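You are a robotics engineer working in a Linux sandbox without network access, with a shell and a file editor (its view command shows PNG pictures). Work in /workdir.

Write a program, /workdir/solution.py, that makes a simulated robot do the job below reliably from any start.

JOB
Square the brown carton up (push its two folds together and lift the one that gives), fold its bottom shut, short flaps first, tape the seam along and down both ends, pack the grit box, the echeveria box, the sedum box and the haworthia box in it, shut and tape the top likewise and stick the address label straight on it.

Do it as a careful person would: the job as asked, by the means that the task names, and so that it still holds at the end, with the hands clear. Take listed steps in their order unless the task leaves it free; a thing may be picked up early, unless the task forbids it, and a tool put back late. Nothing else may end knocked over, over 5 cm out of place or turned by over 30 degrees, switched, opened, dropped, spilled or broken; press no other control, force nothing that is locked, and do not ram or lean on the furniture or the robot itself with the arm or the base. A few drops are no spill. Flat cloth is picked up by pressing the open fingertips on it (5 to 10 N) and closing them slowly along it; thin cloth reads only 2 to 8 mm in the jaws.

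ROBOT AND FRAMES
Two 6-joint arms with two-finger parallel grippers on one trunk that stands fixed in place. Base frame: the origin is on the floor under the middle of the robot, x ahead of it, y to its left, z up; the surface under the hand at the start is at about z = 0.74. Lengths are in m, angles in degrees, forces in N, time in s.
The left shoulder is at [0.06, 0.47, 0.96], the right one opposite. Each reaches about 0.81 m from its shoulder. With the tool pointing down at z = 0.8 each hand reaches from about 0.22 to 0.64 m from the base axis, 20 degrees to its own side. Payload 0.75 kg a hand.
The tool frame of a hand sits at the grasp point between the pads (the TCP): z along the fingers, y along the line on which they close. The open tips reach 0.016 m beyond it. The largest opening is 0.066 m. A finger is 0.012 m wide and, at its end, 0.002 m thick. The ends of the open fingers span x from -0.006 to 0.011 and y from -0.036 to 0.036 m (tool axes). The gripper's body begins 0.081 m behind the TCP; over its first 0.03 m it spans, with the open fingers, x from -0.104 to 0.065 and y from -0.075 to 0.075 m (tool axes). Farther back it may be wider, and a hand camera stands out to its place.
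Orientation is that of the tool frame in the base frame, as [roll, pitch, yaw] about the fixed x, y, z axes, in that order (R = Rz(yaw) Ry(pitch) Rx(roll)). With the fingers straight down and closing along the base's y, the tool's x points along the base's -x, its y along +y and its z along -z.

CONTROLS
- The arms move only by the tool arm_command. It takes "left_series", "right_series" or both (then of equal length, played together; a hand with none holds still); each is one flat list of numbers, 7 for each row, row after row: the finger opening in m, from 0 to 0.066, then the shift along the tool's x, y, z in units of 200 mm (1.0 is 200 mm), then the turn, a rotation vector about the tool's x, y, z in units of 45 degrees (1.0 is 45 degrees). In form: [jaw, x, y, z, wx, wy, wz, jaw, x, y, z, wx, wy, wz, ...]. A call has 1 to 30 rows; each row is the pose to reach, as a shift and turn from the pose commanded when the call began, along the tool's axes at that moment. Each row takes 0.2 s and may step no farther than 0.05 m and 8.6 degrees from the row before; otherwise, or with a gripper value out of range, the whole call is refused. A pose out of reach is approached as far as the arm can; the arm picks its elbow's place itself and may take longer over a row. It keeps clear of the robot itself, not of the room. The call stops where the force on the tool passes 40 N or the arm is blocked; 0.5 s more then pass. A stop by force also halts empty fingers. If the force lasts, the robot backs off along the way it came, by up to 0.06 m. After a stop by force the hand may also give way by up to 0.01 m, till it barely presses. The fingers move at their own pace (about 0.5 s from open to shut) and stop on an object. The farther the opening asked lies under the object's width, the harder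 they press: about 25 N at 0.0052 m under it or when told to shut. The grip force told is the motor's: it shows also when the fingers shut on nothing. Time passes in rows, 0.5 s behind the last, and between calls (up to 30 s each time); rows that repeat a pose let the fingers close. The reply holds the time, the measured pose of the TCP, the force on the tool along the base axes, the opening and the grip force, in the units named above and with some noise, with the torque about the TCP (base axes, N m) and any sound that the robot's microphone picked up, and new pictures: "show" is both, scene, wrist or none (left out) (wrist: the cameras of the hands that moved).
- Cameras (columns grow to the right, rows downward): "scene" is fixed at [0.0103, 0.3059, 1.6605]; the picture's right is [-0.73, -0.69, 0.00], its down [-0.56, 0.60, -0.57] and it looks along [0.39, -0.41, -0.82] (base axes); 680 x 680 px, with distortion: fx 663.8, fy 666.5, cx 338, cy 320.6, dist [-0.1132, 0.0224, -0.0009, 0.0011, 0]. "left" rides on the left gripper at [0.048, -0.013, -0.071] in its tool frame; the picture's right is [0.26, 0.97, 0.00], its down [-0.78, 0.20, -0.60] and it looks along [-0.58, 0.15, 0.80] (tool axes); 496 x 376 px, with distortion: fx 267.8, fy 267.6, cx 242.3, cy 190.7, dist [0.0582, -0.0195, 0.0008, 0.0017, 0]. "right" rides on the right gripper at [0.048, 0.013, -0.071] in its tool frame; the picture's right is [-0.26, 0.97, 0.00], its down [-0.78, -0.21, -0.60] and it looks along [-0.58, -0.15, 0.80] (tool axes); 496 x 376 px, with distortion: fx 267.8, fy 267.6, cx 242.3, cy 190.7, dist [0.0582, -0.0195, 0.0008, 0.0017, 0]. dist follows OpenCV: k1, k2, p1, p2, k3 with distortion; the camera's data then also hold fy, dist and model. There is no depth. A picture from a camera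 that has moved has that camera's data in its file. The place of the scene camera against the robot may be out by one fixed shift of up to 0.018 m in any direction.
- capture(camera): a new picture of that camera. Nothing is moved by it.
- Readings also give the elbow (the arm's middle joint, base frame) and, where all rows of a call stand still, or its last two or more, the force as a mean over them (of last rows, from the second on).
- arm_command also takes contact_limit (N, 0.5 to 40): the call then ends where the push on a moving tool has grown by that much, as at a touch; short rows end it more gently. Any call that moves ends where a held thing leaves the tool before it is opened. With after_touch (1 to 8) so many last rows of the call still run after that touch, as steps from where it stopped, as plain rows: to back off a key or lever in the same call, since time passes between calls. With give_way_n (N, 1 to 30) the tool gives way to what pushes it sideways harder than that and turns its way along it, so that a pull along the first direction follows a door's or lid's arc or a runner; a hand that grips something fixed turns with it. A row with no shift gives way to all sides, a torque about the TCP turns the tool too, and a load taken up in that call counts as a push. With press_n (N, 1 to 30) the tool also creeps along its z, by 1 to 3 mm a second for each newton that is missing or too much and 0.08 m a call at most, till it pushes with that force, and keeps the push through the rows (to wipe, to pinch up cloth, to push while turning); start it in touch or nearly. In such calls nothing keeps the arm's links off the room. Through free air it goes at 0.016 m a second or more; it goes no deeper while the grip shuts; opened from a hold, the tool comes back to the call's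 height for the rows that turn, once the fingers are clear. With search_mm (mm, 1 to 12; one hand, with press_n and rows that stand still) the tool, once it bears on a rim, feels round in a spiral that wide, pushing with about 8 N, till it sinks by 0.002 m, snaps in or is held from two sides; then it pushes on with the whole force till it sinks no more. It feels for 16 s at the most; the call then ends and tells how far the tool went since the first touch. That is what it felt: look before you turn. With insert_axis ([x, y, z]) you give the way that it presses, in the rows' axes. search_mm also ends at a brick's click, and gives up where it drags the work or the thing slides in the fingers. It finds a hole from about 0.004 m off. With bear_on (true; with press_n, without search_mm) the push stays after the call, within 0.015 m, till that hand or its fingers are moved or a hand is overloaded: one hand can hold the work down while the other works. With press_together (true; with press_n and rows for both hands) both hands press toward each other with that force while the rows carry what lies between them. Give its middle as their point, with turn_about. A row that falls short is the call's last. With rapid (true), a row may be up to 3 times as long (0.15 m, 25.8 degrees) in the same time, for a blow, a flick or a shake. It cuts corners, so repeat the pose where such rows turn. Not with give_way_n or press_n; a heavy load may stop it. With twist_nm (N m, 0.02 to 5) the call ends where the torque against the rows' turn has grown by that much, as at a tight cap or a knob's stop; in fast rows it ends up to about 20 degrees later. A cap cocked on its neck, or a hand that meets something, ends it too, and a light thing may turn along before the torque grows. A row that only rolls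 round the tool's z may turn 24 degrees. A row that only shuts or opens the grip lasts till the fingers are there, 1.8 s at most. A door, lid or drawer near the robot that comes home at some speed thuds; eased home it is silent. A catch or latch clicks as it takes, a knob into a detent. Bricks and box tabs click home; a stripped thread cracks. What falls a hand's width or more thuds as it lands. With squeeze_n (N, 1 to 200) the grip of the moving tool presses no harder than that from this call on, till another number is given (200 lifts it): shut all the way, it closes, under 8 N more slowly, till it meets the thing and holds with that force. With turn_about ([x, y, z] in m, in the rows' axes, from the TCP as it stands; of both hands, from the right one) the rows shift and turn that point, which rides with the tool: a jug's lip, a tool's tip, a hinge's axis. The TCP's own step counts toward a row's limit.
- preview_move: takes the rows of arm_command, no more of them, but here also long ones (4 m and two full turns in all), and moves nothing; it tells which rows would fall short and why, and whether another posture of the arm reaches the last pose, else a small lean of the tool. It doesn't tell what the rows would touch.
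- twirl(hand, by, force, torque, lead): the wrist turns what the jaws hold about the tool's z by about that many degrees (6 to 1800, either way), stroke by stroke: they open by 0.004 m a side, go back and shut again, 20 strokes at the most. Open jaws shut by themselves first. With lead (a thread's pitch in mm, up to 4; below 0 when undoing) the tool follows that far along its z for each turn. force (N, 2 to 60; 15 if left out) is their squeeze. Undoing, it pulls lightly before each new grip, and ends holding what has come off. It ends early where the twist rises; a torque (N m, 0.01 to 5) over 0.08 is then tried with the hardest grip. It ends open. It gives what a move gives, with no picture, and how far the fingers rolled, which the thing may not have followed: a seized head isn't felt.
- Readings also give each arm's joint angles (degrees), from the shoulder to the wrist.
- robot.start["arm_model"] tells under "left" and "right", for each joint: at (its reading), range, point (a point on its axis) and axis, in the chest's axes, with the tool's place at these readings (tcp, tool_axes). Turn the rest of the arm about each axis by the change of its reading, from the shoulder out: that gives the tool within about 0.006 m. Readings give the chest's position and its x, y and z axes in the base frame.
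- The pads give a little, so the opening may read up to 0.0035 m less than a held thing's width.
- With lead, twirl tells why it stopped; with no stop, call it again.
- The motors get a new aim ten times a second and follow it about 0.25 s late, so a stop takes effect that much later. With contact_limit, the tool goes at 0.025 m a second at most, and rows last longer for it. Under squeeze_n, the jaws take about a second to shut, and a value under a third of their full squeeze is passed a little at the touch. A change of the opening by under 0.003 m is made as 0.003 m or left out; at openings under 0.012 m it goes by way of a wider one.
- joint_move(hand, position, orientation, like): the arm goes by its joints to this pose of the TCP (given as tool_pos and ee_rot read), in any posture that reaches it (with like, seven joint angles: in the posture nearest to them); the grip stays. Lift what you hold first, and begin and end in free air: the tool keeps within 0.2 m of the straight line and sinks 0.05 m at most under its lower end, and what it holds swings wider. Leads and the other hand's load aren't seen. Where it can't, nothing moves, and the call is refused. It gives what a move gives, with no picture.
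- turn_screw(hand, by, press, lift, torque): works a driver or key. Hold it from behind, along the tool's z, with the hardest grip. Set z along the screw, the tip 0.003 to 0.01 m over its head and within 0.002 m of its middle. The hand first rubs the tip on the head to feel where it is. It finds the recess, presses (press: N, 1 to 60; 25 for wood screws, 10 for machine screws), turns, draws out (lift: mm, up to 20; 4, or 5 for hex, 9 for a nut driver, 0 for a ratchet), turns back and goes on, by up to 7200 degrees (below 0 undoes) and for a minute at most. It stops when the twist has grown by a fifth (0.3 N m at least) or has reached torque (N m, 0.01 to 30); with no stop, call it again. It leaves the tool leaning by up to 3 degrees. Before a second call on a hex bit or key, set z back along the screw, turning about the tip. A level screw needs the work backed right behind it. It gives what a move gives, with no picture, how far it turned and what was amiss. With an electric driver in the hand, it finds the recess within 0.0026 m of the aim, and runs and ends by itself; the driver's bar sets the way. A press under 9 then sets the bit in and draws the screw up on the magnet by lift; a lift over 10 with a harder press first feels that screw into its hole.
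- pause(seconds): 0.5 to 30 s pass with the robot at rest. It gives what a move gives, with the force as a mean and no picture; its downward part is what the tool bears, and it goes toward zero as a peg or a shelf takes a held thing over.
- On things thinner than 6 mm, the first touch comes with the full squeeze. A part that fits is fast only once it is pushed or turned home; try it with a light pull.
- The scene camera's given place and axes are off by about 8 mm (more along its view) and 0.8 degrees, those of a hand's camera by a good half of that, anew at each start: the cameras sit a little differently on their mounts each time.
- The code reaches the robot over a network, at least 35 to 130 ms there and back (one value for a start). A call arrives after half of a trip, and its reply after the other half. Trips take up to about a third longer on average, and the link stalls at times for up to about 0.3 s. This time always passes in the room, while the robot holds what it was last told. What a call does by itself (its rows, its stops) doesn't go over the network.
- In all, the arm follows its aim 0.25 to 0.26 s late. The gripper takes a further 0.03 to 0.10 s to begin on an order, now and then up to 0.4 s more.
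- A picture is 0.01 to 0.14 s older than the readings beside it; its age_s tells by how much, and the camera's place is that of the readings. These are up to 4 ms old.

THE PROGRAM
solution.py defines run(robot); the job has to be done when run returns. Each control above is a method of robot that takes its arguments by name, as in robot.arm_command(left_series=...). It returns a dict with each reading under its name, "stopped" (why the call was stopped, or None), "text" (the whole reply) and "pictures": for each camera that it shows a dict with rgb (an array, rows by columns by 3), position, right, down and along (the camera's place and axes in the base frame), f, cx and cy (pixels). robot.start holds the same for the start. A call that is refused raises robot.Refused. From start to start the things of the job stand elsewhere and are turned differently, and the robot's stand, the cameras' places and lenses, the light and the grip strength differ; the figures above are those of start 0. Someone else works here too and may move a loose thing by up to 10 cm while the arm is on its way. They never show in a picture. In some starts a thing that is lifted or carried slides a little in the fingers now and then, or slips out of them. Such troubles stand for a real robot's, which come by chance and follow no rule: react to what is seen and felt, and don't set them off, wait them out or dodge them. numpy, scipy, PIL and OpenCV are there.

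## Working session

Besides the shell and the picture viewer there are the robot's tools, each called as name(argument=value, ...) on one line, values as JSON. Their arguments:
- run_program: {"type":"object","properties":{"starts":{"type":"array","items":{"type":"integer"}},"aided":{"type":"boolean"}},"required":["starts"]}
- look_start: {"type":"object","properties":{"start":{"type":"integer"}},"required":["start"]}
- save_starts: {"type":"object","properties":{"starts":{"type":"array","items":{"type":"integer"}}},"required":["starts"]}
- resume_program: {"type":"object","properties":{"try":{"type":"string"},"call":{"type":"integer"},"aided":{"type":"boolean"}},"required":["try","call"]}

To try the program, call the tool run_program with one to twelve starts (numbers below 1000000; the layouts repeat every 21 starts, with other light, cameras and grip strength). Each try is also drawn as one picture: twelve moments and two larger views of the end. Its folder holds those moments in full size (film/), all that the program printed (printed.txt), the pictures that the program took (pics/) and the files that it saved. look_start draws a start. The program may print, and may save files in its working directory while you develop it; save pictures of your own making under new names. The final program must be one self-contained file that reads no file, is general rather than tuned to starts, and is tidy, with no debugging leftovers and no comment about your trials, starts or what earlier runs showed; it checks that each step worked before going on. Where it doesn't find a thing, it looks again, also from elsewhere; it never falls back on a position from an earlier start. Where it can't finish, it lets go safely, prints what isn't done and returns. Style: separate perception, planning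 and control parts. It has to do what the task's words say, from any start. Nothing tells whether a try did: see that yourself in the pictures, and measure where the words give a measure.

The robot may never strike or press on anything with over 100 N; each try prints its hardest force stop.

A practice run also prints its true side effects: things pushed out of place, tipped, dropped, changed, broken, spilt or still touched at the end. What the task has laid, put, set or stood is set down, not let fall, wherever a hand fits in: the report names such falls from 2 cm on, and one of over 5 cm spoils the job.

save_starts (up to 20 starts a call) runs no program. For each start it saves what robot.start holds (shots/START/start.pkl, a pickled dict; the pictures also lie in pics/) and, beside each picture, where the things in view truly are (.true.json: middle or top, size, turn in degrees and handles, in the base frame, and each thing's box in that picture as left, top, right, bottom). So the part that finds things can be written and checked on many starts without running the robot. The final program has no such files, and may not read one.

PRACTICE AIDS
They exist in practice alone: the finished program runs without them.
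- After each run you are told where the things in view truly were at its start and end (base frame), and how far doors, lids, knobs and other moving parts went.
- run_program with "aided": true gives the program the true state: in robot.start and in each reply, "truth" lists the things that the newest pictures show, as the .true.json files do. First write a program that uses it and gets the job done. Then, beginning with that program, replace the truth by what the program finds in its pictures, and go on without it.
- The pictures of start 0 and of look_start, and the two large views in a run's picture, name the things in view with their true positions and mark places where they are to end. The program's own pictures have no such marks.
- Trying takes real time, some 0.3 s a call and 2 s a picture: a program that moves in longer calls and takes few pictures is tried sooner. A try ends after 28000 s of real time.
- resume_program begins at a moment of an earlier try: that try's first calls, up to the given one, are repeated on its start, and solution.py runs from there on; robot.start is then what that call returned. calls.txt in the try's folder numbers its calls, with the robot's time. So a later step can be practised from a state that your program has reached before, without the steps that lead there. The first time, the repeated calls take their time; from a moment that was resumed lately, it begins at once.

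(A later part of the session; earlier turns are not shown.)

```bash
cd /workdir; cat src/4_control.py src/5_job.py
```

```text
# ----------------------------------------------------------------------------
# Control
# ----------------------------------------------------------------------------

STIFFNESS = np.radians(vec(80, 215, 215, 55, 105, 26))
FRICTION_LAG = vec(0.2, 0.52, 0.35, 0.12, 0.11, 0.2)
SAG = vec(0, 0.17, 0.13, 0.7, 0.45, 0.9)
ROW_TIME = 0.2
NO_LOAD = (0.0, np.zeros(3), vec(0, 0, TIP))


def joint_torques(hand, q, force, point):
    axes, points = joint_axes(hand, q)
    return (axes * np.cross(point - points, force)).sum(1)


def gravity_torques(hand, q):
    _, R, elbow, wrist = forward(hand, q)
    links = ((7.8, 0.3 * SHOULDER[hand] + 0.7 * elbow, 2), (7.2, 0.4 * elbow + 0.6 * wrist, 4),
             (7.8, wrist + R @ vec(-0.012, 0, 0.085), 6))
    return sum(joint_torques(hand, q, -weight * UP, centre) * (np.arange(6) < joints)
               for weight, centre, joints in links)


@dataclass
class ArmState:
    goal: Goal          # where the tool truly is to be
    q: np.ndarray       # the true joint angles for that
    sent: Goal          # the pose that the robot was last told
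    drift: np.ndarray   # which way each joint last moved, from -1 to 1


class Arms:
    """Moves the arms to true poses, making up for offsets, sag, friction and softness."""

    def __init__(self, robot, calibration):
        self.robot, self.calibration = robot, calibration
        self.reading = dict(robot.start)
        self.load = {hand: None for hand in HANDS}
        self.state = {}
        for hand in HANDS:
            self.state[hand] = ArmState(None, None, self.read_pose(hand, OPEN), np.zeros(6))
            self.rest_here(hand)

    def call(self, name, **arguments):
        reply = getattr(self.robot, name)(**arguments)
        self.reading.update(reply)
        return reply

    def read_joints(self, hand):
        return np.delete(np.array(self.reading[hand + "_joint angles"], float), 2)

    def read_pose(self, hand, jaw=None):
        R = Rotation.from_euler("xyz", self.reading[hand + "_ee_rot"], degrees=True).as_matrix()
        return Goal(np.array(self.reading[hand + "_tool_pos"], float), R, jaw)

    def joints(self, hand):
        return self.read_joints(hand) + self.calibration.offsets(hand)

    def pose(self, hand):
        """Where the tool truly is."""
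        return Goal(*forward(hand, self.joints(hand))[:2], self.state[hand].sent.jaw)

    def goal(self, hand):
        return self.state[hand].goal

    def opening(self, hand):
        return self.reading[hand + "_grip_width"]

    def force(self, hand):
        return np.array(self.reading[hand + "_force"], float)

    def rest_here(self, hand):
        self.state[hand].goal, self.state[hand].q = self.pose(hand), self.joints(hand)

    def view(self, name, picture=None):
        """A new picture, placed by the calibration and with the arms marked in it."""
        if picture is None:
            picture = self.call("capture", camera=name)["pictures"][name]
        view = View(name, picture, None if name == "scene" else self.read_joints(name))
        self.calibration.place(view)
        hide_robot(view, {h: self.joints(h) for h in HANDS}, {h: self.opening(h) for h in HANDS})
        return view

    def pause(self, seconds):
        self.call("pause", seconds=seconds)

    def order(self, hand, q, goal, drift):
        """The joint angles to ask for, so that the joints come to q."""
        tcp, R = forward(hand, q)[:2]
        weight, centre, point = self.load[hand] or NO_LOAD
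        torque = (joint_torques(hand, q, goal.push, tcp + R @ point)
                  + joint_axes(hand, q)[0] @ goal.twist
                  + joint_torques(hand, q, weight * UP, tcp + R @ centre))
        return (q - self.calibration.offsets(hand) - SAG * gravity_torques(hand, q)
                + FRICTION_LAG * drift + torque / STIFFNESS)

    def swing(self, hand, q):
        """Go to these joint angles through free air."""
        state = self.state[hand]
        drift = np.clip(state.drift + (q - state.q) / FRICTION_LAG, -1, 1)
        goal = Goal(*forward(hand, q)[:2], state.sent.jaw)
        asked = self.order(hand, q, goal, drift)
        p, R = forward(hand, asked)[:2]
        try:
            reply = self.call("joint_move", hand=hand, position=p.tolist(),
                              orientation=Rotation.from_matrix(R).as_euler("xyz", True).tolist(),
                              like=np.insert(asked, 2, 0).tolist())
        except self.robot.Refused:
            return False
        jaw = state.sent.jaw
        if reply["stopped"] or np.abs(self.joints(hand) - q).max() > 8:
            state.sent = self.read_pose(hand, jaw)
            self.rest_here(hand)
            return False
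        self.state[hand] = ArmState(goal, q, Goal(p, R, jaw), drift)
        return True

    def spheres(self, hand, q=None):
        return body_spheres(hand, self.state[hand].q if q is None else q, self.state[hand].sent.jaw)

    def travel(self, hand, q, blocks):
        """Go to these joint angles, round the blocks and the other arm."""
        room = Room(blocks, self.spheres(OTHER[hand]))
        legs = find_way(self.state[hand].q, q, lambda q: room.gap(*self.spheres(hand, q)))
        if legs is None:
            raise Failure(f"the {hand} arm finds no free way")
        for leg in legs:
            start = self.state[hand].q
            for stop in np.linspace(start, leg, 2 + int(np.abs((leg - start) * SWEEP).sum() / 0.6))[1:]:
                if not self.swing(hand, stop):
                    raise Failure(f"the {hand} arm was stopped on its way")

    def move(self, speed=0.15, spin=35, hold=1, options=None, **ways):
        """Lead the hands through their goals, together; False if they were stopped."""
        ways = {hand: way if isinstance(way, list) else [way] for hand, way in ways.items()}
        goals = {hand: [self.goal(hand)] for hand in ways}
        for k in range(max(map(len, ways.values()))):
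            legs = {hand: (goals[hand][-1], way[min(k, len(way) - 1)])
                    for hand, way in ways.items()}
            count = max(steps_between(a, b, speed * ROW_TIME, spin * ROW_TIME)
                        for a, b in legs.values())
            for hand, (a, b) in legs.items():
                goals[hand] += between(a, b if b.jaw is not None else replace(b, jaw=a.jaw), count)
        states = {hand: self.states_for(hand, way[1:] + way[-1:] * hold)
                  for hand, way in goals.items()}
        rows = self.rows_for(states)
        size = math.ceil(len(rows) / math.ceil(len(rows) / 30))
        return all(self.play(rows[k:k + size], options or {}) for k in range(0, len(rows), size))

    def states_for(self, hand, goals):
        states = [self.state[hand]]
        for goal in goals:
            last = states[-1]
            q = inverse_near(hand, goal.p, goal.R, last.q)
            if joint_margin(q) < -4:
                raise Failure(f"the {hand} arm cannot reach {np.round(goal.p, 3)}")
            drift = np.clip(last.drift + (q - last.q) / FRICTION_LAG, -1, 1)
            asked = np.clip(self.order(hand, q, goal, drift), JOINT_LOW + 1, JOINT_HIGH - 1)
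            states.append(ArmState(goal, q, Goal(*forward(hand, asked)[:2], goal.jaw), drift))
        return states

    @staticmethod
    def rows_for(states):
        """One state of each moving arm a row; steps that are too long are divided."""
        rows = []
        for k in range(1, len(next(iter(states.values())))):
            count = max(steps_between(s[k - 1].sent, s[k].sent, 0.047, 8.2)
                        for s in states.values())
            parts = {hand: between(s[k - 1].sent, s[k].sent, count) for hand, s in states.items()}
            rows += [{hand: replace(states[hand][k], sent=parts[hand][i]) for hand in states}
                     for i in range(count)]
        return rows

    def play(self, rows, options):
        arguments = dict(options)
        for hand in rows[0]:
            start = self.state[hand].sent
            arguments[hand + "_series"] = [
                float(value) for sent in (row[hand].sent for row in rows)
                for value in (sent.jaw, *((sent.p - start.p) @ start.R / 0.2),
                              *(turn_of(start.R.T @ sent.R) / 45))]
        reply = self.call("arm_command", **arguments)
        finished = not reply["stopped"] and not any("out of reach" in key for key in reply)
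        for hand in rows[0]:
            way = [self.state[hand].sent] + [row[hand].sent for row in rows]
            self.state[hand] = rows[-1][hand]
            if not finished:
                here = self.read_pose(hand, way[-1].jaw)
                if "row's line" in (reply["stopped"] or ""):
                    here = replace(min(densified(way, 0.0005, 0.2),
                                       key=lambda sent: norm(sent.p - here.p)), jaw=here.jaw)
                self.state[hand].sent = here
                self.rest_here(hand)
        return finished

    def shift(self, hand, shift, **how):
        return self.move(**{hand: self.goal(hand).shifted(shift)}, **how)

    def grip(self, hand, jaw, squeeze=None, rows=3):
        options = {} if squeeze is None else {"squeeze_n": squeeze}
        self.move(**{hand: replace(self.goal(hand), jaw=jaw)}, hold=rows, options=options)
        return self.opening(hand)
# ----------------------------------------------------------------------------
# The job
# ----------------------------------------------------------------------------

class Job:
    def __init__(self, robot):
        self.calibration = Calibration()
        self.arms = Arms(robot, self.calibration)
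        self.things = {}

    def blocks(self, *without):
        return [BOARD] + [block for name, block in self.things.items() if name not in without]

    def reach(self, hand, way, *without):
        """Bring the hand to the start of the way, in the posture that follows it best."""
        q, comfort = best_posture(hand, way)
        if comfort < -9:
            raise Failure(f"the {hand} arm cannot follow its way from {np.round(way[0].p, 2)}")
        if way[0].jaw is not None and way[0].jaw != self.arms.goal(hand).jaw:
            self.arms.grip(hand, way[0].jaw, rows=1)
        self.arms.travel(hand, q, self.blocks(*without))

    def park(self, *hands):
        for hand in hands or HANDS:
            self.arms.travel(hand, PARKED[hand], self.blocks())

    def look_from(self, hand, *viewpoint_arguments):
        self.reach(hand, [viewpoint(*viewpoint_arguments)])
        return self.arms.view(hand)

    def survey(self):
        arms = self.arms
        self.things = {"all": Block(vec(0.5, 0, 0.78), np.eye(3), vec(0.6, 1.6, 0.08))}
        self.park()
        views = [arms.view("scene")]
        for hand in HANDS:
            for q in SURVEY[hand]:
                arms.travel(hand, vec(*q), self.blocks())
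                views.append(arms.view(hand))
            self.park(hand)
        self.calibration.solve(views)
        for hand in HANDS:
            arms.rest_here(hand)
        views += [self.look_from("right", vec(0.46, -0.55, TABLE), -10, 65, 0.33),
                  self.look_from("right", vec(0.46, -0.22, TABLE), 20, 60, 0.36),
                  self.look_from("left", vec(0.47, 0.16, TABLE), -25, 65, 0.36)]
        self.things = self.find_things(views)

    def square(self):
        arms, flat = self.arms, self.flat
        stop = fold_stop(flat)
        beside = fold_pusher(flat, 0.278, 0.001, 0, down=4)
        angles = (6, 10, 15, 20, 25, 32, 40, 48, 55, 60, 70, 78, 84, 90)
        lift = [fold_lifter(flat, angle) for angle in angles]
        over = [fold_lifter(flat, angle)[0] for angle in range(100, 141, 8)]
        ways = {"left": [stop.shifted(0.08 * UP), stop.shifted(0.012 * UP)],
                "right": [beside.shifted(0.08 * UP),
                          beside.shifted(0.012 * UP)]}
        self.reach("left", ways["left"])
        self.reach("right", ways["right"] + [goal for goal, _ in lift] + over)
        arms.move(**ways, speed=0.08)
        arms.move(left=stop, right=beside, speed=0.02); self.note("down")
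        arms.move(left=[fold_stop(flat, f) for f in (0, 8, 14)], speed=0.015,
                  right=[fold_pusher(flat, 0.258, 0.001, 0, down=3),
                         fold_pusher(flat, 0.255, 0.002, 8), fold_pusher(flat, 0.254, 0.005, 14)]); self.note("pushed")
        for part in (lift[:3], lift[3:7], lift[7:11], lift[11:]):
            arms.move(left=[fold_stop(flat, f) for _, f in part], right=[g for g, _ in part], speed=0.025); self.note("lift")
        arms.move(left=[stop.shifted(-0.01 * flat.R[:, 0] + 0.01 * UP),
                        stop.shifted(-0.1 * flat.R[:, 0] + 0.12 * UP)], speed=0.1)
        self.park("left")
        arms.move(right=over, speed=0.03); self.note("over")
        arms.pause(12)
        back = over[-2::-1] + [fold_lifter(flat, 85)[0].shifted(0.01 * UP)]
        arms.move(right=back + [back[-1].shifted(0.04 * flat.R[:, 0] + 0.05 * UP)], speed=0.04); self.note("free")
        self.see_lying()

    def stand(self):
        arms = self.arms
        enter, carry, leave = standing_ways(self.things["carton"], WORK_PLACE)
        self.park("left")
        self.reach("right", enter + carry + leave)
        arms.move(right=enter[1:], speed=0.08)
        arms.grip("right", 0.0); self.note("pinched")
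        arms.move(right=carry[:-1], speed=0.08, spin=25); self.note("turned")
        arms.move(right=carry[-1], speed=0.03)
        arms.grip("right", 0.03)
        arms.move(right=leave, speed=0.1); self.note("free")
        self.see_standing()

    def fold_short_flaps(self):
        arms = self.arms
        ways = {hand: short_flap_way(self.rim, hand) for hand in HANDS}
        for hand in HANDS:
            self.reach(hand, ways[hand])
        arms.move(**{hand: ways[hand][1] for hand in HANDS})
        arms.move(**{hand: ways[hand][2:-3] for hand in HANDS}, speed=0.06); self.note("in")
        arms.pause(10)
        arms.move(**{hand: ways[hand][-3:] for hand in HANDS}, speed=0.06); self.note("free")

    def fold_long_flaps(self):
        arms, rim = self.arms, self.rim
        wedge, near = wedge_way(rim), near_flap_way(rim)
        enter = [flap_pinch(rim, 0, 0.05, 0.07), flap_pinch(rim, 0, 0.05)]
        fold = [flap_pinch(rim, angle, 0.0) for angle in range(0, 66, 13)]
        self.reach("left", enter + fold)
        self.reach("right", wedge)
        arms.move(left=enter, speed=0.06)
        arms.move(right=wedge, speed=0.06); self.note("wedged")
        arms.grip("left", 0.0); print(arms.opening("left"))
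        arms.move(left=fold[:4], speed=0.04, spin=20); self.note("far folded")
        arms.move(right=wedge[::-1], speed=0.08)
        arms.move(left=fold[4:], speed=0.04, spin=20); self.note("wedge out")
        self.reach("right", near)
        arms.move(right=near[1])
        arms.move(right=near[2:7], left=[against(fold[-1], g) for g in near[2:7]], speed=0.05); self.note("near half")
        arms.move(right=near[7:-1], left=[against(fold[-1], g) for g in near[7:-1]], speed=0.05); self.note("near folded")
        arms.move(left=flap_pinch(rim, 42, 0.0), spin=20)
        arms.grip("left", 0.02)
        arms.move(left=flap_pinch(rim, 42, 0.02, 0.07), speed=0.06); self.note("left out")
        press = seam_press_way(rim)
        self.things["carton"] = Block(rim.at(0, 0, -0.055), rim.R, vec(0.225, 0.155, 0.23))
        self.reach("left", press + steady_way(rim))
        arms.move(left=press, speed=0.08); self.note("pressed")
        arms.move(right=near[-1]); self.note("free")

    def take_gun(self):
        arms, gun = self.arms, self.things["gun"]
        grip = gun_grip(gun)
        self.reach("right", [grip.shifted(0.09 * UP), grip, grip.shifted(0.15 * UP)])
        arms.move(right=grip, speed=0.08)
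        arms.grip("right", 0.0, rows=5)
        R = aim(0, 53.5, 180).T
        self.held_gun = Block(R @ (ROLLER - vec(-0.046, -0.015, 0)), R, np.zeros(3))
        arms.load["right"] = (3.8, R @ vec(0.076, 0.017, 0), self.held_gun.centre)
        arms.move(right=grip.shifted(0.06 * UP, jaw=0.0), speed=0.03)
        arms.move(right=[grip.shifted(0.15 * UP, jaw=0.0)] + self.gun_turn(gun), speed=0.1)
        self.see_held_gun()

    def gun_turn(self, gun):
        quarter = math.copysign(90, self.arms.state["right"].q[5])
        return [Goal(vec(0.36, -0.48, 1.0), aim(gun.yaw, 0, roll), 0.0) for roll in (180, quarter, 0)]

    def roll(self, *stations, speed=0.04):
        self.arms.move(right=gun_way(self.held_gun, self.rim, *stations), speed=speed, spin=20)
        self.note_gun(stations[-1])

    def tape_first(self):
        arms = self.arms
        wall, top = 0.1255, 0.0145
        self.roll((0.2, 0.03, 0), (0.16, -0.05, -45), speed=0.12)
        self.roll((0.16, -0.05, -45), (wall, -0.05, -45), (wall, -0.05, -45, -7))
        self.tape_first2()

    def tape_first2(self):
        wall, top = 0.1255, 0.0145
        self.roll((wall, -0.05, -45, -7), (wall, 0.0, -30, -5, 2), (wall, 0.01, -25, 0, 2), (wall, 0.042, -10, 0, 1))
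        self.roll((wall, 0.042, -10, 0, 1), (0.085, 0.04, 10, -1))
        self.roll((0.085, 0.04, 10, -1), (0.085, top, 15, -1, 0), (0.085, top, 15, 0, -7))
        self.roll((0.085, top, 15, 0, -7), (0.098, top, 15, 1, -7))
        self.roll((0.098, top, 15, 0, -7), (0.09, top, 15, -3, -7), (0.02, top, 5, -3, -7))
        self.roll((0.02, top, 5, 0, -7), (0.02, top, 5, 0, -7))

    def tape_second(self):
        arms = self.arms
        wall, top = 0.1255, 0.0145
        press, steady = seam_press_way(self.rim), steady_way(self.rim)
        arms.move(left=[press[-1].shifted(0.02 * UP), press[-1].shifted(self.rim.way(-0.02, 0.06, 0.03), jaw=0.0)] + steady, speed=0.08); self.note("steady")
        self.roll((0.02, top, 5, -3, -7), (-0.095, top, 45, -3, -7))
        self.roll((-0.095, top, 45, -3, -7), *[(-0.1135 - 0.012 * sin(a), 0.0025 + 0.012 * cos(a), 58, 5 * sin(a), -5 * cos(a)) for a in (0, 30, 60, 90)])
        self.roll((-wall, 0.0025, 58, 5), (-wall, -0.06, 58, 5))
```

```bash
cd /workdir; cat dev/harness.py dev/cheat.py dev/dry.py dev/st.py dev/lib.py dev/crop.py dev/plan_view.py dev/build.py; ls runs; ls runs/041_start13 runs/041_start13/*/ | head -100; cat runs/041_start13/printed.txt
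```

```text
import pickle as _pk, types as _ty, time as _time
np.set_printoptions(precision=4, suppress=True, linewidth=170)
_G = globals()
class _P(_pk.Pickler):
    def persistent_id(s, o):
        if o is DEV.robot: return 'robot'
        if isinstance(o, type) and _G.get(o.__name__) is o and o.__module__ == Goal.__module__: return 'cls:' + o.__name__
class _U(_pk.Unpickler):
    def persistent_load(s, k): return DEV.robot if k == 'robot' else _G[k[4:]]
DEV = _ty.SimpleNamespace(robot=None, n=0, truth={}, root=None, mem={}, views=[], stage='', dry=False)
def dev_save():
    if DEV.dry: return
    with open('st_%d.pkl' % DEV.n, 'wb') as f: _P(f).dump((DEV.root, DEV.truth, DEV.mem))
def dev_load(robot, run, n):
    import glob
    DEV.robot = robot; DEV.n = n
    DEV.root, DEV.truth, DEV.mem = _U(open(glob.glob('/workdir/runs/%s*/st_%d.pkl' % (run, n))[0], 'rb')).load()
    for st in DEV.root.arms.state.values():
        for g in (st.goal, st.sent): g.__dict__.setdefault('twist', np.zeros(3))
    return DEV.root
def dev_new(robot):
    DEV.robot = robot; dev_note(robot.start); j = DEV.root = Job(robot)
    for k in ('pictures', 'truth'): j.arms.reading.pop(k, None)
    return j
def dev_note(r):
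    for t in r.get('truth') or []: DEV.truth[t['name'].replace('brown carton ', '')] = dict(t, n=DEV.n)
_call, _view = Arms.call, Arms.view
def _dev_call(self, name, **kw):
    if DEV.root is not None: dev_save()
    try: r = _call(self, name, **kw)
    except Exception as e: print('   REFUSED', name, str(e)[:200]); raise
    DEV.n += 1; dev_note(r); self.reading.pop('pictures', None); self.reading.pop('truth', None)
    odd = {k: x for k, x in r.items() if k not in ('text', 'truth', 'pictures', 'time', 'taken') and x is not None and not k.startswith(('left_', 'right_', 'chest', 'left joints', 'right joints', 'stops so', 'stopped in'))}
    if odd: print('   call', DEV.n, str(odd)[:130])
    return r
def _dev_view(self, name, picture=None):
    v = _view(self, name, picture)
    DEV.views.append(dict(n=DEV.n, stage=DEV.stage, name=name, told=v.told, K=v.K, dist=v.dist, read={h: self.read_joints(h) for h in HANDS}, jaw={h: self.opening(h) for h in HANDS}, truth=dict(DEV.truth), sum=int(v.rgb.astype(np.int64).sum())))
    return v
Arms.call, Arms.view = _dev_call, _dev_view
def tube():
    t = DEV.truth; L, R_ = vec(*t['left wall']['centre']), vec(*t['right wall']['centre'])
    X = unit(R_ - L); Z = -vec(*t['left wall']['axis']); Z = unit(Z - X * (Z @ X))
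    return (L + R_) / 2, np.column_stack([X, np.cross(Z, X), Z])
def flaps(which=''):
    return ' '.join('%s=%d%s' % (''.join(w[0] for w in k.split()), round(t['now']), '' if DEV.n - t.get('n', 0) < 1 else '?') for k, t in sorted(DEV.truth.items()) if 'now' in t and (which in k or k == 'left wall'))
def tell(a, tag='', hands=HANDS, which=''):
    if DEV.dry: return
    c, K = tube()
    print(DEV.n, tag, *['%s e%s F%s' % (h[0].upper(), np.round((a.pose(h).p - a.goal(h).p) * 1000).astype(int), np.round(a.force(h)).astype(int)) for h in hands], np.round(c, 3), 'yaw %.0f Z%s' % (heading(K[:, 0]), np.round(K[:, 2], 2)), flaps(which))
def _note(self, tag, cam='scene'):
    self.arms.view(cam); tell(self.arms, tag, which=DEV.mem.get('which', 'bottom'))
Job.note = _note
def stage(j, name, *args):
    DEV.stage = name; print('== %s at call %d, t=%.0f' % (name, DEV.n, j.arms.reading['time'])); return getattr(j, name)(*args)
def run(robot):
    t = _time.time()
    try: trial(robot)
    finally:
        if DEV.root is not None:
            dev_save(); print('end at call', DEV.n, 'real %.0f s' % (_time.time() - t))
            if not DEV.dry: _pk.dump((DEV.root.calibration.x, DEV.views), open('views.pkl', 'wb'))
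def _tb(k):
    t = DEV.truth[k]; return Block(vec(*t['centre']), rz(t['yaw']), vec(*t['size']))
def _find_things(self, views):
    T = {k: _tb(k + ' box') for k in BOX_SIZES if k + ' box' in DEV.truth}
    for k, n in (('gun', 'red tape gun'), ('feeder', 'label feeder'), ('label', 'address label')):
        if n in DEV.truth: T[k] = _tb(n)
    f = _tb('brown carton'); self.flat = Block(vec(*f.centre[:2], TABLE), f.R, np.zeros(3))
    T['carton'] = Block(self.flat.at(0.075, 0, 0.004), f.R, vec(0.37, 0.246, 0.008)); return T
def _see_lying(self):
    self.things['carton'] = Block(self.flat.at(-0.01, 0, 0.075), self.flat.R @ rx(90), vec(0.26, 0.157, 0.246))
    p = self.things['carton'].centre
    self.look_from('right', p, 50, 35, 0.36); self.look_from('left', p, -50, 35, 0.38); self.note('lying')
    c, K = tube(); yaw = heading(K[:, 0])
    if not DEV.dry: self.things['carton'] = Block(c, rz(yaw) @ rx(90), vec(0.225, 0.156, 0.246))
def _see_standing(self, top=HEIGHT + FLAP):
    self.things['carton'] = Block(WORK_PLACE.at(0, 0, 0.123), WORK_PLACE.R, vec(0.235, 0.17, 0.246))
    p = WORK_PLACE.at(0, 0, top - 0.03)
    self.look_from('right', p, 75, 35, 0.33); self.look_from('left', p, -65, 35, 0.35); self.note('standing')
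    c, K = tube(); yaw = -48 + wrap(heading(K[:, 0]) + 48, 180)
    if DEV.dry: c, yaw = WORK_PLACE.centre, -48
    self.things['carton'] = Block(vec(c[0], c[1], TABLE + 0.123), rz(yaw), vec(0.225, 0.156, 0.246)); self.rim = Block(vec(c[0], c[1], TABLE + top), rz(yaw), np.zeros(3))
Job.find_things, Job.see_lying, Job.see_standing = _find_things, _see_lying, _see_standing

def true_gun(a):
    g = DEV.truth['red tape gun']; P = a.pose('right'); c, h = ((vec(*x) - P.p) @ P.R for x in (g['centre'], g['handles'][0]))
    u = unit(c - h); z = unit(np.cross(u, vec(0, -1, 0))); T = np.column_stack([u, np.cross(z, u), z]) @ rz(-10.3)
    return Block(c + T @ ROLLER, T, np.zeros(3)), g['n'] == DEV.n
def _see_held_gun(self):
    self.arms.view('right'); b, fresh = true_gun(self.arms); print('   held gun', self.held_gun.centre.round(3), 'true', b.centre.round(3), fresh, 'turn', turn_of(self.held_gun.R.T @ b.R).round(1))
    if fresh and not DEV.dry: self.held_gun = b
def _note_gun(self, st):
    a = self.arms; a.view('scene')
    if DEV.dry: return
    b, fresh = true_gun(a); P = a.pose('right'); c, K = tube(); u = (P.R @ b.R)[:, 0] @ self.rim.R
    loc = lambda b: np.round((P.p + P.R @ b.centre - self.rim.centre) @ self.rim.R * 1000).astype(int)
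    print(DEV.n, 'aim', np.round(vec(*st[:2]) * 1000), st[2], 'fk', loc(self.held_gun), 'true' if fresh else 'old', loc(b), 'k %.0f' % math.degrees(math.atan2(u[0], -u[2])), 'F', np.round(a.force('right') @ self.rim.R).astype(int), 'w %.4f' % a.opening('right'), 'carton', np.round((c - self.rim.centre) @ self.rim.R * 1000).astype(int), '%.0f' % wrap(heading(K[:, 0]) - self.rim.yaw, 180), flaps(DEV.mem.get('which', 'bottom')))
Job.see_held_gun, Job.note_gun = _see_held_gun, _note_gun
"""run solution.py against an ideal mock robot (catches errors and reach failures)"""
import sys; sys.path.insert(0, '/workdir/dev')
import runpy, os, sys, pickle, numpy as np, io, contextlib
from scipy.spatial.transform import Rotation
os.makedirs('/tmp/dry', exist_ok=True); os.chdir('/tmp/dry')
G = runpy.run_path('/workdir/solution.py'); G = G['run'].__globals__
START = pickle.load(open('/workdir/shots/13/start.pkl', 'rb'))
class Mock:
    class Refused(Exception): pass
    start = START
    def arms(s):
        r = G['DEV'].root; return getattr(r, 'arms', r)
    def out(s, h, p, R, jaw, near):
        q = G['inverse_near'](h, p, R, near)
        if q is None: print('   MOCK: out of reach', h, p); q = near
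        return {h + '_tool_pos': list(p), h + '_ee_rot': list(Rotation.from_matrix(R).as_euler('xyz', True)), h + '_joint angles': list(np.insert(q, 2, 0)), h + '_grip_width': jaw}
    def arm_command(s, **k):
        r = {'stopped': None}; a = s.arms()
        for h in ('left', 'right'):
            if h + '_series' in k:
                rows = np.reshape(k[h + '_series'], (-1, 7)); st = a.state[h].sent; q = a.read_joints(h); assert len(rows) <= 30
                for row in rows:
                    p, R = st.p + st.R @ row[1:4] * 0.2, st.R @ G['turned'](row[4:] * 45); o = s.out(h, p, R, row[0], q); q = np.delete(o[h + '_joint angles'], 2)
                r.update(o)
        s.check(r)
        return r
    def check(s, r):
        a = s.arms(); q = {h: np.delete(r.get(h + '_joint angles', a.reading[h + '_joint angles']), 2) + a.calibration.offsets(h) for h in ('left', 'right')}
        L, R = (G['body_spheres'](h, q[h], a.state[h].sent.jaw) for h in q); g = (G['cdist'](L[0], R[0]) - L[1][:, None] - R[1]).min()
        if g < 0.03: print('   MOCK: arms %.0f mm apart after call' % (g * 1000), G['DEV'].n + 1)
    def joint_move(s, hand, position, orientation, like):
        return dict(s.out(hand, np.array(position), Rotation.from_euler('xyz', orientation, True).as_matrix(), s.arms().opening(hand), np.delete(like, 2)), stopped=None)
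    def capture(s, camera): return {'pictures': START['pictures'], 'stopped': None}
    def pause(s, seconds): return {'stopped': None}
G['DEV'].dry = True; G['Calibration'].solve = lambda *a: None
from plan_view import truth; START['truth'] = list(truth(13).values())
G['run'](Mock()); print('dry run ok, calls up to', G['DEV'].n)
"""offline: load a saved state.  from st import *; j = load('036', 124)"""
import sys, pickle, types; sys.path.insert(0, '/workdir/dev')
import build as _b
exec(compile(_b.source() + open('/workdir/dev/harness.py').read() + open('/workdir/dev/cheat.py').read(), 'all_src', 'exec'))
def load(run, n): DEV.dry = True; return dev_load(types.SimpleNamespace(), run, n)
import sys; sys.path.insert(0, '/workdir/dev')
import build as _b
exec(compile(_b.source(), 'all_src', 'exec'))
np.set_printoptions(precision=4, suppress=True, linewidth=190)
import sys, cv2, numpy as np, glob
# usage: crop.py run cols scale x0 y0 x1 y1 index...   (index: position in the sorted picture list; crop applies to scene pictures)
run, cols, sc = sys.argv[1], int(sys.argv[2]), float(sys.argv[3]); x0, y0, x1, y1 = map(int, sys.argv[4:8])
F = sorted(glob.glob('/workdir/runs/%s*/pics/*.png' % run), key=lambda f: int(f.split('/')[-1].split('_')[0])); ims = []
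for i in (map(int, sys.argv[8:]) if sys.argv[8:] else range(len(F))):
    im = cv2.imread(F[i]); W, H = int((x1 - x0) * sc), int((y1 - y0) * sc)
    if 'scene' in F[i]: im = cv2.resize(im[y0:y1, x0:x1], (W, H), interpolation=cv2.INTER_CUBIC)
    else: k = min(W / im.shape[1], H / im.shape[0]); im = cv2.resize(im, None, fx=k, fy=k, interpolation=cv2.INTER_AREA if k < 1 else cv2.INTER_CUBIC)[:H, :W]
    cv2.putText(im, '%d %s' % (i, F[i].split('/')[-1][:-4]), (4, 14), 0, 0.45, (0, 255, 255), 1); ims.append(im)
H = max(i.shape[0] for i in ims); W = max(i.shape[1] for i in ims); M = np.zeros(((len(ims) + cols - 1) // cols * H, cols * W, 3), np.uint8)
for k, im in enumerate(ims): M[k // cols * H:k // cols * H + im.shape[0], k % cols * W:k % cols * W + im.shape[1]] = im
cv2.imwrite('/workdir/tmp/m.png', M)
import json, glob, sys, numpy as np, cv2
sys.path.insert(0,'/workdir/dev')
from kin import *
def truth(n):
    T={}
    for f in glob.glob('/workdir/shots/%d/pics/*.true.json'%n):
        d=json.load(open(f)); d=d if isinstance(d,list) else d['things']
        for t in d: T[t['name']]=t
    return T
if __name__=='__main__':
    tiles=[]
    for n in range(20):
        T=truth(n); S=330; im=np.full((230,400,3),255,np.uint8)
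        px=lambda p:(int((0.47-p[1])*S),int((0.86-p[0])*S))
        def rect(c,yaw,x0,x1,y0,y1,col):
            P=[np.array(c[:2])+Rz(yaw)[:2,:2]@vec(a,b) for a,b in((x0,y0),(x1,y0),(x1,y1),(x0,y1))]
            cv2.polylines(im,[np.array([px(p) for p in P])],True,col,1,cv2.LINE_AA)
        for x in (0.3,0.5,0.7): cv2.line(im,px((x,0.5)),px((x,-0.8)),(225,225,225))
        for y in (-0.4,-0.2,0,0.2,0.4): cv2.line(im,px((0.1,y)),px((0.9,y)),(225,225,225) if y else (170,170,170))
        for h in SHOULDER: cv2.circle(im,px(SHOULDER[h]),int(0.595*S),(255,200,200))
        for k,t in T.items():
            if k=='brown carton': rect(t['centre'],t['yaw'],-.11,.26,-.123,.123,(0,80,160)); rect(t['centre'],t['yaw'],-.11,.11,-.048,.048,(0,80,160))
            elif 'carton' not in k and 'size' in t and 'centre' in t:
                a,b=t['size'][:2]; rect(t['centre'],t['yaw'],-a/2,a/2,-b/2,b/2,{'g':(90,90,90),'e':(0,160,0),'s':(0,200,220),'h':(200,0,200),'r':(0,0,255)}.get(k[0],(0,0,0)))
        cv2.putText(im,str(n),(3,15),0,0.5,(0,0,0)); cv2.rectangle(im,(0,0),(399,229),(0,0,0)); tiles.append(im)
        print(n,sorted(k for k in T if 'carton' not in k and 'box' not in k), [ (T[k]['centre'][:2],T[k]['yaw']) for k in ('red tape gun',) if k in T])
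    cv2.imwrite('/workdir/tmp/m.png',np.vstack([np.hstack(tiles[i:i+4]) for i in range(0,20,4)]))
import glob, sys
def source(): return '\n\n'.join(open(f).read().rstrip('\n') + '\n' for f in sorted(glob.glob('/workdir/src/*.py')))
if __name__ == '__main__':
    text = source()
    for extra in sys.argv[1:]: text += '\n\n' + open(extra).read()
    open('/workdir/solution.py', 'w').write(text); compile(text, 'solution.py', 'exec')
002_start8
003_start8
004_start11
005_start8
006_start8
007_start1
008_start13
009_start13
010_start13
011_start13
012_start13
013_start13
014_start13
015_start13
016_start13
017_start13
018_start13
019_start13
020_start13
021_start13
022_start13
023_start13
024_start13
025_start13
026_start13
027_start13
028_start13
029_start13
030_start13
031_start13
032_start13
033_start13
034_start13
035_start13
036_start13
037_start13
038_start13
039_start13
040_start13
041_start13
runs/041_start13:
calls.txt
film
film.png
pics
printed.txt
solution.py
st_220.pkl
st_221.pkl
st_222.pkl
st_223.pkl
st_224.pkl
st_225.pkl
st_226.pkl
st_227.pkl
st_228.pkl
st_229.pkl
st_230.pkl
st_231.pkl
st_232.pkl
st_233.pkl
st_234.pkl
st_235.pkl
st_236.pkl
st_237.pkl
st_238.pkl
st_239.pkl
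st_240.pkl
st_241.pkl
views.pkl

runs/041_start13/film/:
00_226s.png
01_253s.png
02_269s.png
03_303s.png
04_321s.png
05_326s.png
06_333s.png
07_334s.png
08_338s.png
09_351s.png
10_354s.png
11_357s.png

runs/041_start13/pics/:
260_scene.json
260_scene.png
262_scene.json
262_scene.png
264_scene.json
264_scene.png
266_scene.json
266_scene.png
268_scene.json
268_scene.png
270_scene.json
270_scene.png
272_scene.json
272_scene.png
274_scene.json
274_scene.png
277_scene.json
277_scene.png
279_scene.json
279_scene.png
281_scene.json
281_scene.png
== tape_first2 at call 220, t=320
   call 221 {'heard': 'rip'}
222 aim [126.  42.] -10 fk [124   2  43] true [130   5  35] k -9 F [ 5  6 -2] w 0.0220 carton [  0  -1 -47] 0 bbf=90 fbf=90 lbf=90 lw=92 rbf=90
224 aim [85. 40.] 10 fk [80  1 39] true [83  5 34] k 10 F [ 2  6 -2] w 0.0220 carton [  0  -1 -47] 0 bbf=90 fbf=90 lbf=90 lw=92 rbf=90
   call 225 {'heard': 'snap, rip'}
226 aim [85. 14.] 15 fk [82  3 19] true [86  4 14] k 15 F [0 4 7] w 0.0216 carton [  0  -1 -47] 0 bbf=90 fbf=90 lbf=90 lw=92 rbf=90
   call 227 {'heard': 'rip'}
228 aim [98. 14.] 15 fk [98  1 19] true [100   3  14] k 15 F [-3 -3  2] w 0.0216 carton [  0  -1 -47] 0 bbf=90 fbf=90 lbf=90 lw=92 rbf=90
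   call 229 {'heard': 'rip, rip'}
230 aim [20. 14.] 5 fk [ 9  2 19] true [12  1 14] k 4 F [2 1 5] w 0.0216 carton [  0  -1 -47] 0 bbf=90 fbf=90 lbf=90 lw=92 rbf=90
232 aim [20. 14.] 5 fk [11  2 19] true [11  2 15] k 4 F [-1 -1  1] w 0.0220 carton [  0  -1 -47] 0 bbf=90 fbf=90 lbf=90 lw=92 rbf=90
== tape_second at call 232, t=338
234 steady L e[0 0 2] F[-1  0 18] R e[-4  4  5] F[-1  0  1] [ 0.412 -0.16   0.864] yaw -47 Z[-0.  0. -1.] bbf=90 fbf=90 lbf=90 lw=92 rbf=90
   call 235 {'heard': 'rip, rip, rip'}
   call 236 {'heard': 'rip, rip'}
237 aim [-95.  14.] 45 fk [-104   -2   11] true [-96  -5  14] k 46 F [ 4 -3  1] w 0.0220 carton [  0   2 -47] 0 bbf=90 fbf=90 lbf=90 lw=92 rbf=90
239 aim [-126.    3.] 58 fk [-110    1   12] true [-106    1   14] k 60 F [ 2 -3 -1] w 0.0220 carton [  0   2 -47] 0 bbf=90 fbf=90 lbf=90 lw=92 rbf=90
   call 240 {'heard': 'rip'}
241 aim [-126.  -60.] 58 fk [-100   12  -25] true [-75   3  15] k 77 F [-2  2 10] w 0.0284 carton [  0   2 -47] 0 bbf=90 fbf=90 lbf=90 lw=92 rbf=90
end at call 241 real 62 s
```

```bash
cd /workdir; python3 dev/crop.py 041 4 1.6 250 200 500 420; python3 - <<'E'
import cv2; print(cv2.imread('/workdir/tmp/m.png').shape)
E
```

```text
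(1056, 1600, 3)
```

View /workdir/tmp/m.png

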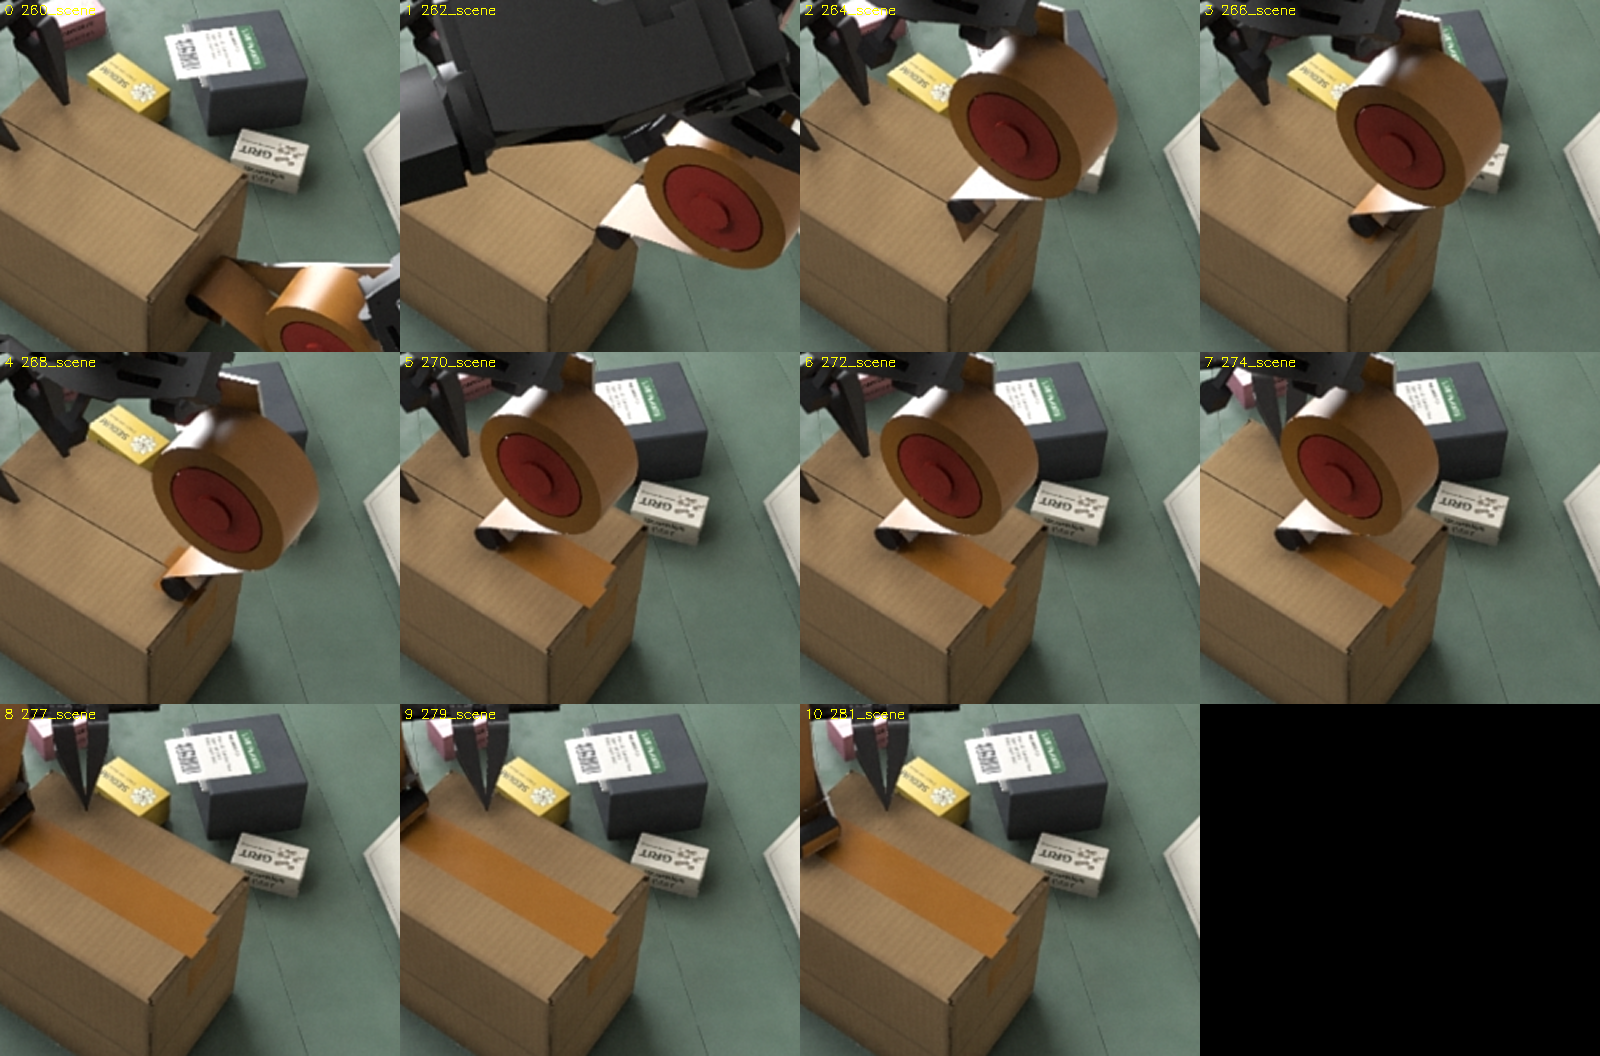

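```bash
cd /workdir; python3 dev/crop.py 041 3 5 350 290 450 400 0 1 2 3 4 8; for r in 033 034 040; do echo == $r; cat runs/${r}_start13/printed.txt | tail -32; done
```

```text
== 033
   reach left [ 51.  29.  67.  29.  47. -43.] 28.5
131 held L e[0 1 6] F[ 2  1 25] R e[ 3 -1  6] F[-3  0 -6] [ 0.401 -0.128  0.864] yaw -82 Z[-0.  0. -1.] bbf=90 fbf=90 lbf=90 lw=89? rbf=90
      roller [279.  24. -28.] []
   call 134 {'heard': 'rip'}
135 on end L e[0 2 5] F[ 1  1 24] R e[2 0 5] F[ 5 -9 -6] [ 0.401 -0.128  0.864] yaw -82 Z[-0.  0. -1.] bbf=90 fbf=90 lbf=90 lw=89? rbf=90
      roller [124.   5. -37.] []
   call 136 {'heard': 'rip'}
137 on edge L e[-1  1  6] F[ 1  0 24] R e[ -1  -5 -10] F[ 5 -4 -5] [ 0.401 -0.128  0.864] yaw -82 Z[-0.  0. -1.] bbf=90 fbf=90 lbf=90 lw=89? rbf=90
      roller [119.  -3.   1.] []
   call 138 {'heard': 'rip'}
140 middle L e[0 3 6] F[-1  4 26] R e[ 19 -38 -24] F[  0 -18  -7] [ 0.4   -0.128  0.864] yaw -82 Z[ 0. -0. -1.] bbf=90 fbf=90 lbf=90 lw=89? rbf=90
      roller [ 61.   5. -13.] []
142  fresh lam 48.0 inplane -19.4 tcp in gun [-46. -15.   1.] roller in tool [125. -29. 141.] e [ 19. -38. -24.] turn [ 6.6  2.9 -1.9] w 0.0356
== 034
136 start fresh lam 51.1 inplane -2.5 tcp in gun [-46. -15.   1.] roller in tool [118.  28. 148.] e [2. 0. 5.] turn [-0.8 -0.7  0.8] w 0.0220
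      roller [123.   5. -37.] [127.   2. -45.] F [10.  4. -6.] bbf=90 fbf=90 lbf=90 lw=89 rbf=90 [ 0.401 -0.128  0.864]
   call 137 {'heard': 'rip, rip'}
138 up fresh lam 51.7 inplane -3.2 tcp in gun [-47. -13.   0.] roller in tool [118.  27. 149.] e [ 2. 10. 15.] turn [-2.6 -1.6  1.2] w 0.0220
      roller [108.   8.  20.] [115.   7.  13.] F [ 2.  0. -7.] bbf=90 fbf=90 lbf=90 lw=89 rbf=90 [ 0.401 -0.128  0.864]
140 above fresh lam 52.0 inplane -2.1 tcp in gun [-46. -12.   0.] roller in tool [116.  32. 149.] e [ 4. -0. 13.] turn [-0.6 -2.2  0.1] w 0.0220
      roller [125.  10.  54.] [128.  10.  50.] F [ 0. -4. -7.] bbf=90 fbf=90 lbf=90 lw=89 rbf=90 [ 0.401 -0.128  0.864]
142 over fresh lam 52.5 inplane -0.6 tcp in gun [-44. -12.   0.] roller in tool [113.  36. 147.] e [ 1.  2. 12.] turn [ 0.5 -2.6 -0.4] w 0.0220
      roller [110.  10.  53.] [109.  11.  53.] F [ 4. -4. -7.] bbf=90 fbf=90 lbf=90 lw=89 rbf=90 [ 0.401 -0.128  0.864]
   call 143 {'heard': 'rip'}
144 down fresh lam 52.3 inplane -1.2 tcp in gun [-43. -12.  -0.] roller in tool [114.  35. 146.] e [-7. 10. -1.] turn [-1.5 -0.5 -1.6] w 0.0220
      roller [88. -5. 13.] [89. -5. 15.] F [-3.  3. 10.] bbf=90 fbf=90 lbf=90 lw=89 rbf=90 [ 0.4   -0.128  0.864]
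   call 145 {'heard': 'rip'}
146 along fresh lam 52.2 inplane -1.2 tcp in gun [-43. -12.  -0.] roller in tool [114.  34. 146.] e [-7.  6. -1.] turn [-1.2  0.  -1.7] w 0.0220
      roller [43. -7. 13.] [44. -8. 15.] F [ 6. -2.  5.] bbf=90 fbf=90 lbf=90 lw=89 rbf=90 [ 0.4   -0.128  0.864]
   call 147 {'heard': 'rip'}
148 along fresh lam 52.0 inplane -1.1 tcp in gun [-45. -13.  -1.] roller in tool [116.  34. 148.] e [-8.  9.  1.] turn [-2.4  0.2 -0.9] w 0.0220
      roller [15. -9. 15.] [ 17. -10.  14.] F [-3.  2.  8.] bbf=90 fbf=90 lbf=90 lw=89 rbf=90 [ 0.4   -0.128  0.864]
== 040
== fold_long_flaps at call 163, t=226
175 wedged L e[-1  0  1] F[-2  3  1] R e[0 0 1] F[0 0 2] [ 0.408 -0.152  0.864] yaw -48 Z[-0.  0. -1.] bbf=0 fbf=0 lbf=99 lw=90 rbf=99
0.0025
178 far folded L e[3 2 4] F[-1  4  4] R e[0 0 0] F[1 0 1] [ 0.408 -0.153  0.864] yaw -48 Z[-0.  0. -1.] bbf=37 fbf=0 lbf=99 lw=89 rbf=99
181 wedge out L e[2 1 4] F[0 4 6] R e[ 0 -1 -1] F[-1  0 -1] [ 0.408 -0.154  0.864] yaw -48 Z[-0.  0. -1.] bbf=64 fbf=0 lbf=88 lw=90 rbf=88
187 near half L e[4 1 2] F[2 8 6] R e[ 0  1 -2] F[-6 -5  4] [ 0.411 -0.152  0.864] yaw -47 Z[-0.  0. -1.] bbf=66 fbf=52 lbf=88 lw=88 rbf=89
189 near folded L e[4 0 1] F[ 2 -2  3] R e[-7 11  1] F[-4  2 12] [ 0.414 -0.156  0.864] yaw -47 Z[-0.  0. -1.] bbf=66 fbf=90 lbf=90 lw=92 rbf=90
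193 left out L e[ 1  1 -2] F[ 2 -5 -3] R e[-6 11  1] F[-3  4 10] [ 0.415 -0.156  0.864] yaw -46 Z[-0.  0. -1.] bbf=38 fbf=90 lbf=90 lw=92 rbf=90
201 pressed L e[9 5 1] F[ 1  3 18] R e[-6 10  0] F[-4  3 12] [ 0.415 -0.156  0.864] yaw -47 Z[-0.  0. -1.] bbf=90 fbf=90 lbf=90 lw=92 rbf=90
203 free L e[6 2 1] F[ 1  1 18] R e[ 1  1 -3] F[ 0  1 -4] [ 0.412 -0.159  0.864] yaw -47 Z[-0.  0. -1.] bbf=90 fbf=90 lbf=90 lw=92 rbf=90
== take_gun at call 206, t=290
   held gun [0.112 0.036 0.151] true [0.115 0.037 0.139] True turn [-0.  -4.2  0.3]
== tape_first at call 216, t=312
218 aim [160. -50.] -45 fk [161   1 -48] true [159   2 -53] k -45 F [-7 -6 -5] w 0.0216 carton [  0   0 -47] 0 bbf=90 fbf=90 lbf=90 lw=92 rbf=90
220 aim [126. -50.] -45 fk [123   0 -52] true [126   3 -64] k -43 F [13  5 -4] w 0.0220 carton [  0   0 -47] 0 bbf=90 fbf=90 lbf=90 lw=92 rbf=90
   call 221 {'heard': 'rip, rip'}
   call 222 {'heard': 'rip'}
223 aim [107.  14.] 15 fk [121  -9   6] true [126  -7   2] k 17 F [5 4 0] w 0.0216 carton [  0  -1 -47] 0 bbf=90 fbf=90 lbf=90 lw=92 rbf=90
   call 224 {'heard': 'rip'}
225 aim [30. 14.] 5 fk [ 87 -15   0] true [126 -12  -4] k 21 F [12  4 -5] w 0.0266 carton [ -2  -4 -47] -1 bbf=90 fbf=90 lbf=90 lw=92 rbf=90
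== tape_second at call 225, t=332
   call 226 {'heard': 'snap'}
227 steady L e[ 1  2 -5] F[ 0  0 18] R e[ -3   1 -15] F[ 4  3 -3] [ 0.307 -0.028  0.865] yaw -43 Z[-0.01  0.01 -1.  ] bbf=90 fbf=90 lbf=90 lw=92? rbf=90
230 aim [-100.   14.] 45 fk [-98  -3  11] true [-76   1  16] k 50 F [ 6 -3  0] w 0.0227 carton [-168   13  -46] 4 bbf=90 fbf=90 lbf=90 lw=92? rbf=90
232 aim [-126.    3.] 58 fk [-109    1   11] true [-97   2  14] k 61 F [ 3 -3  0] w 0.0220 carton [-168   13  -46] 4 bbf=90 fbf=90 lbf=90 lw=92 rbf=90
234 aim [-126.  -60.] 58 fk [-101   13  -24] true [-69   4  15] k 77 F [-1  1 11] w 0.0284 carton [-168   13  -46] 4 bbf=90 fbf=90 lbf=90 lw=92 rbf=90
end at call 234 real 153 s
```

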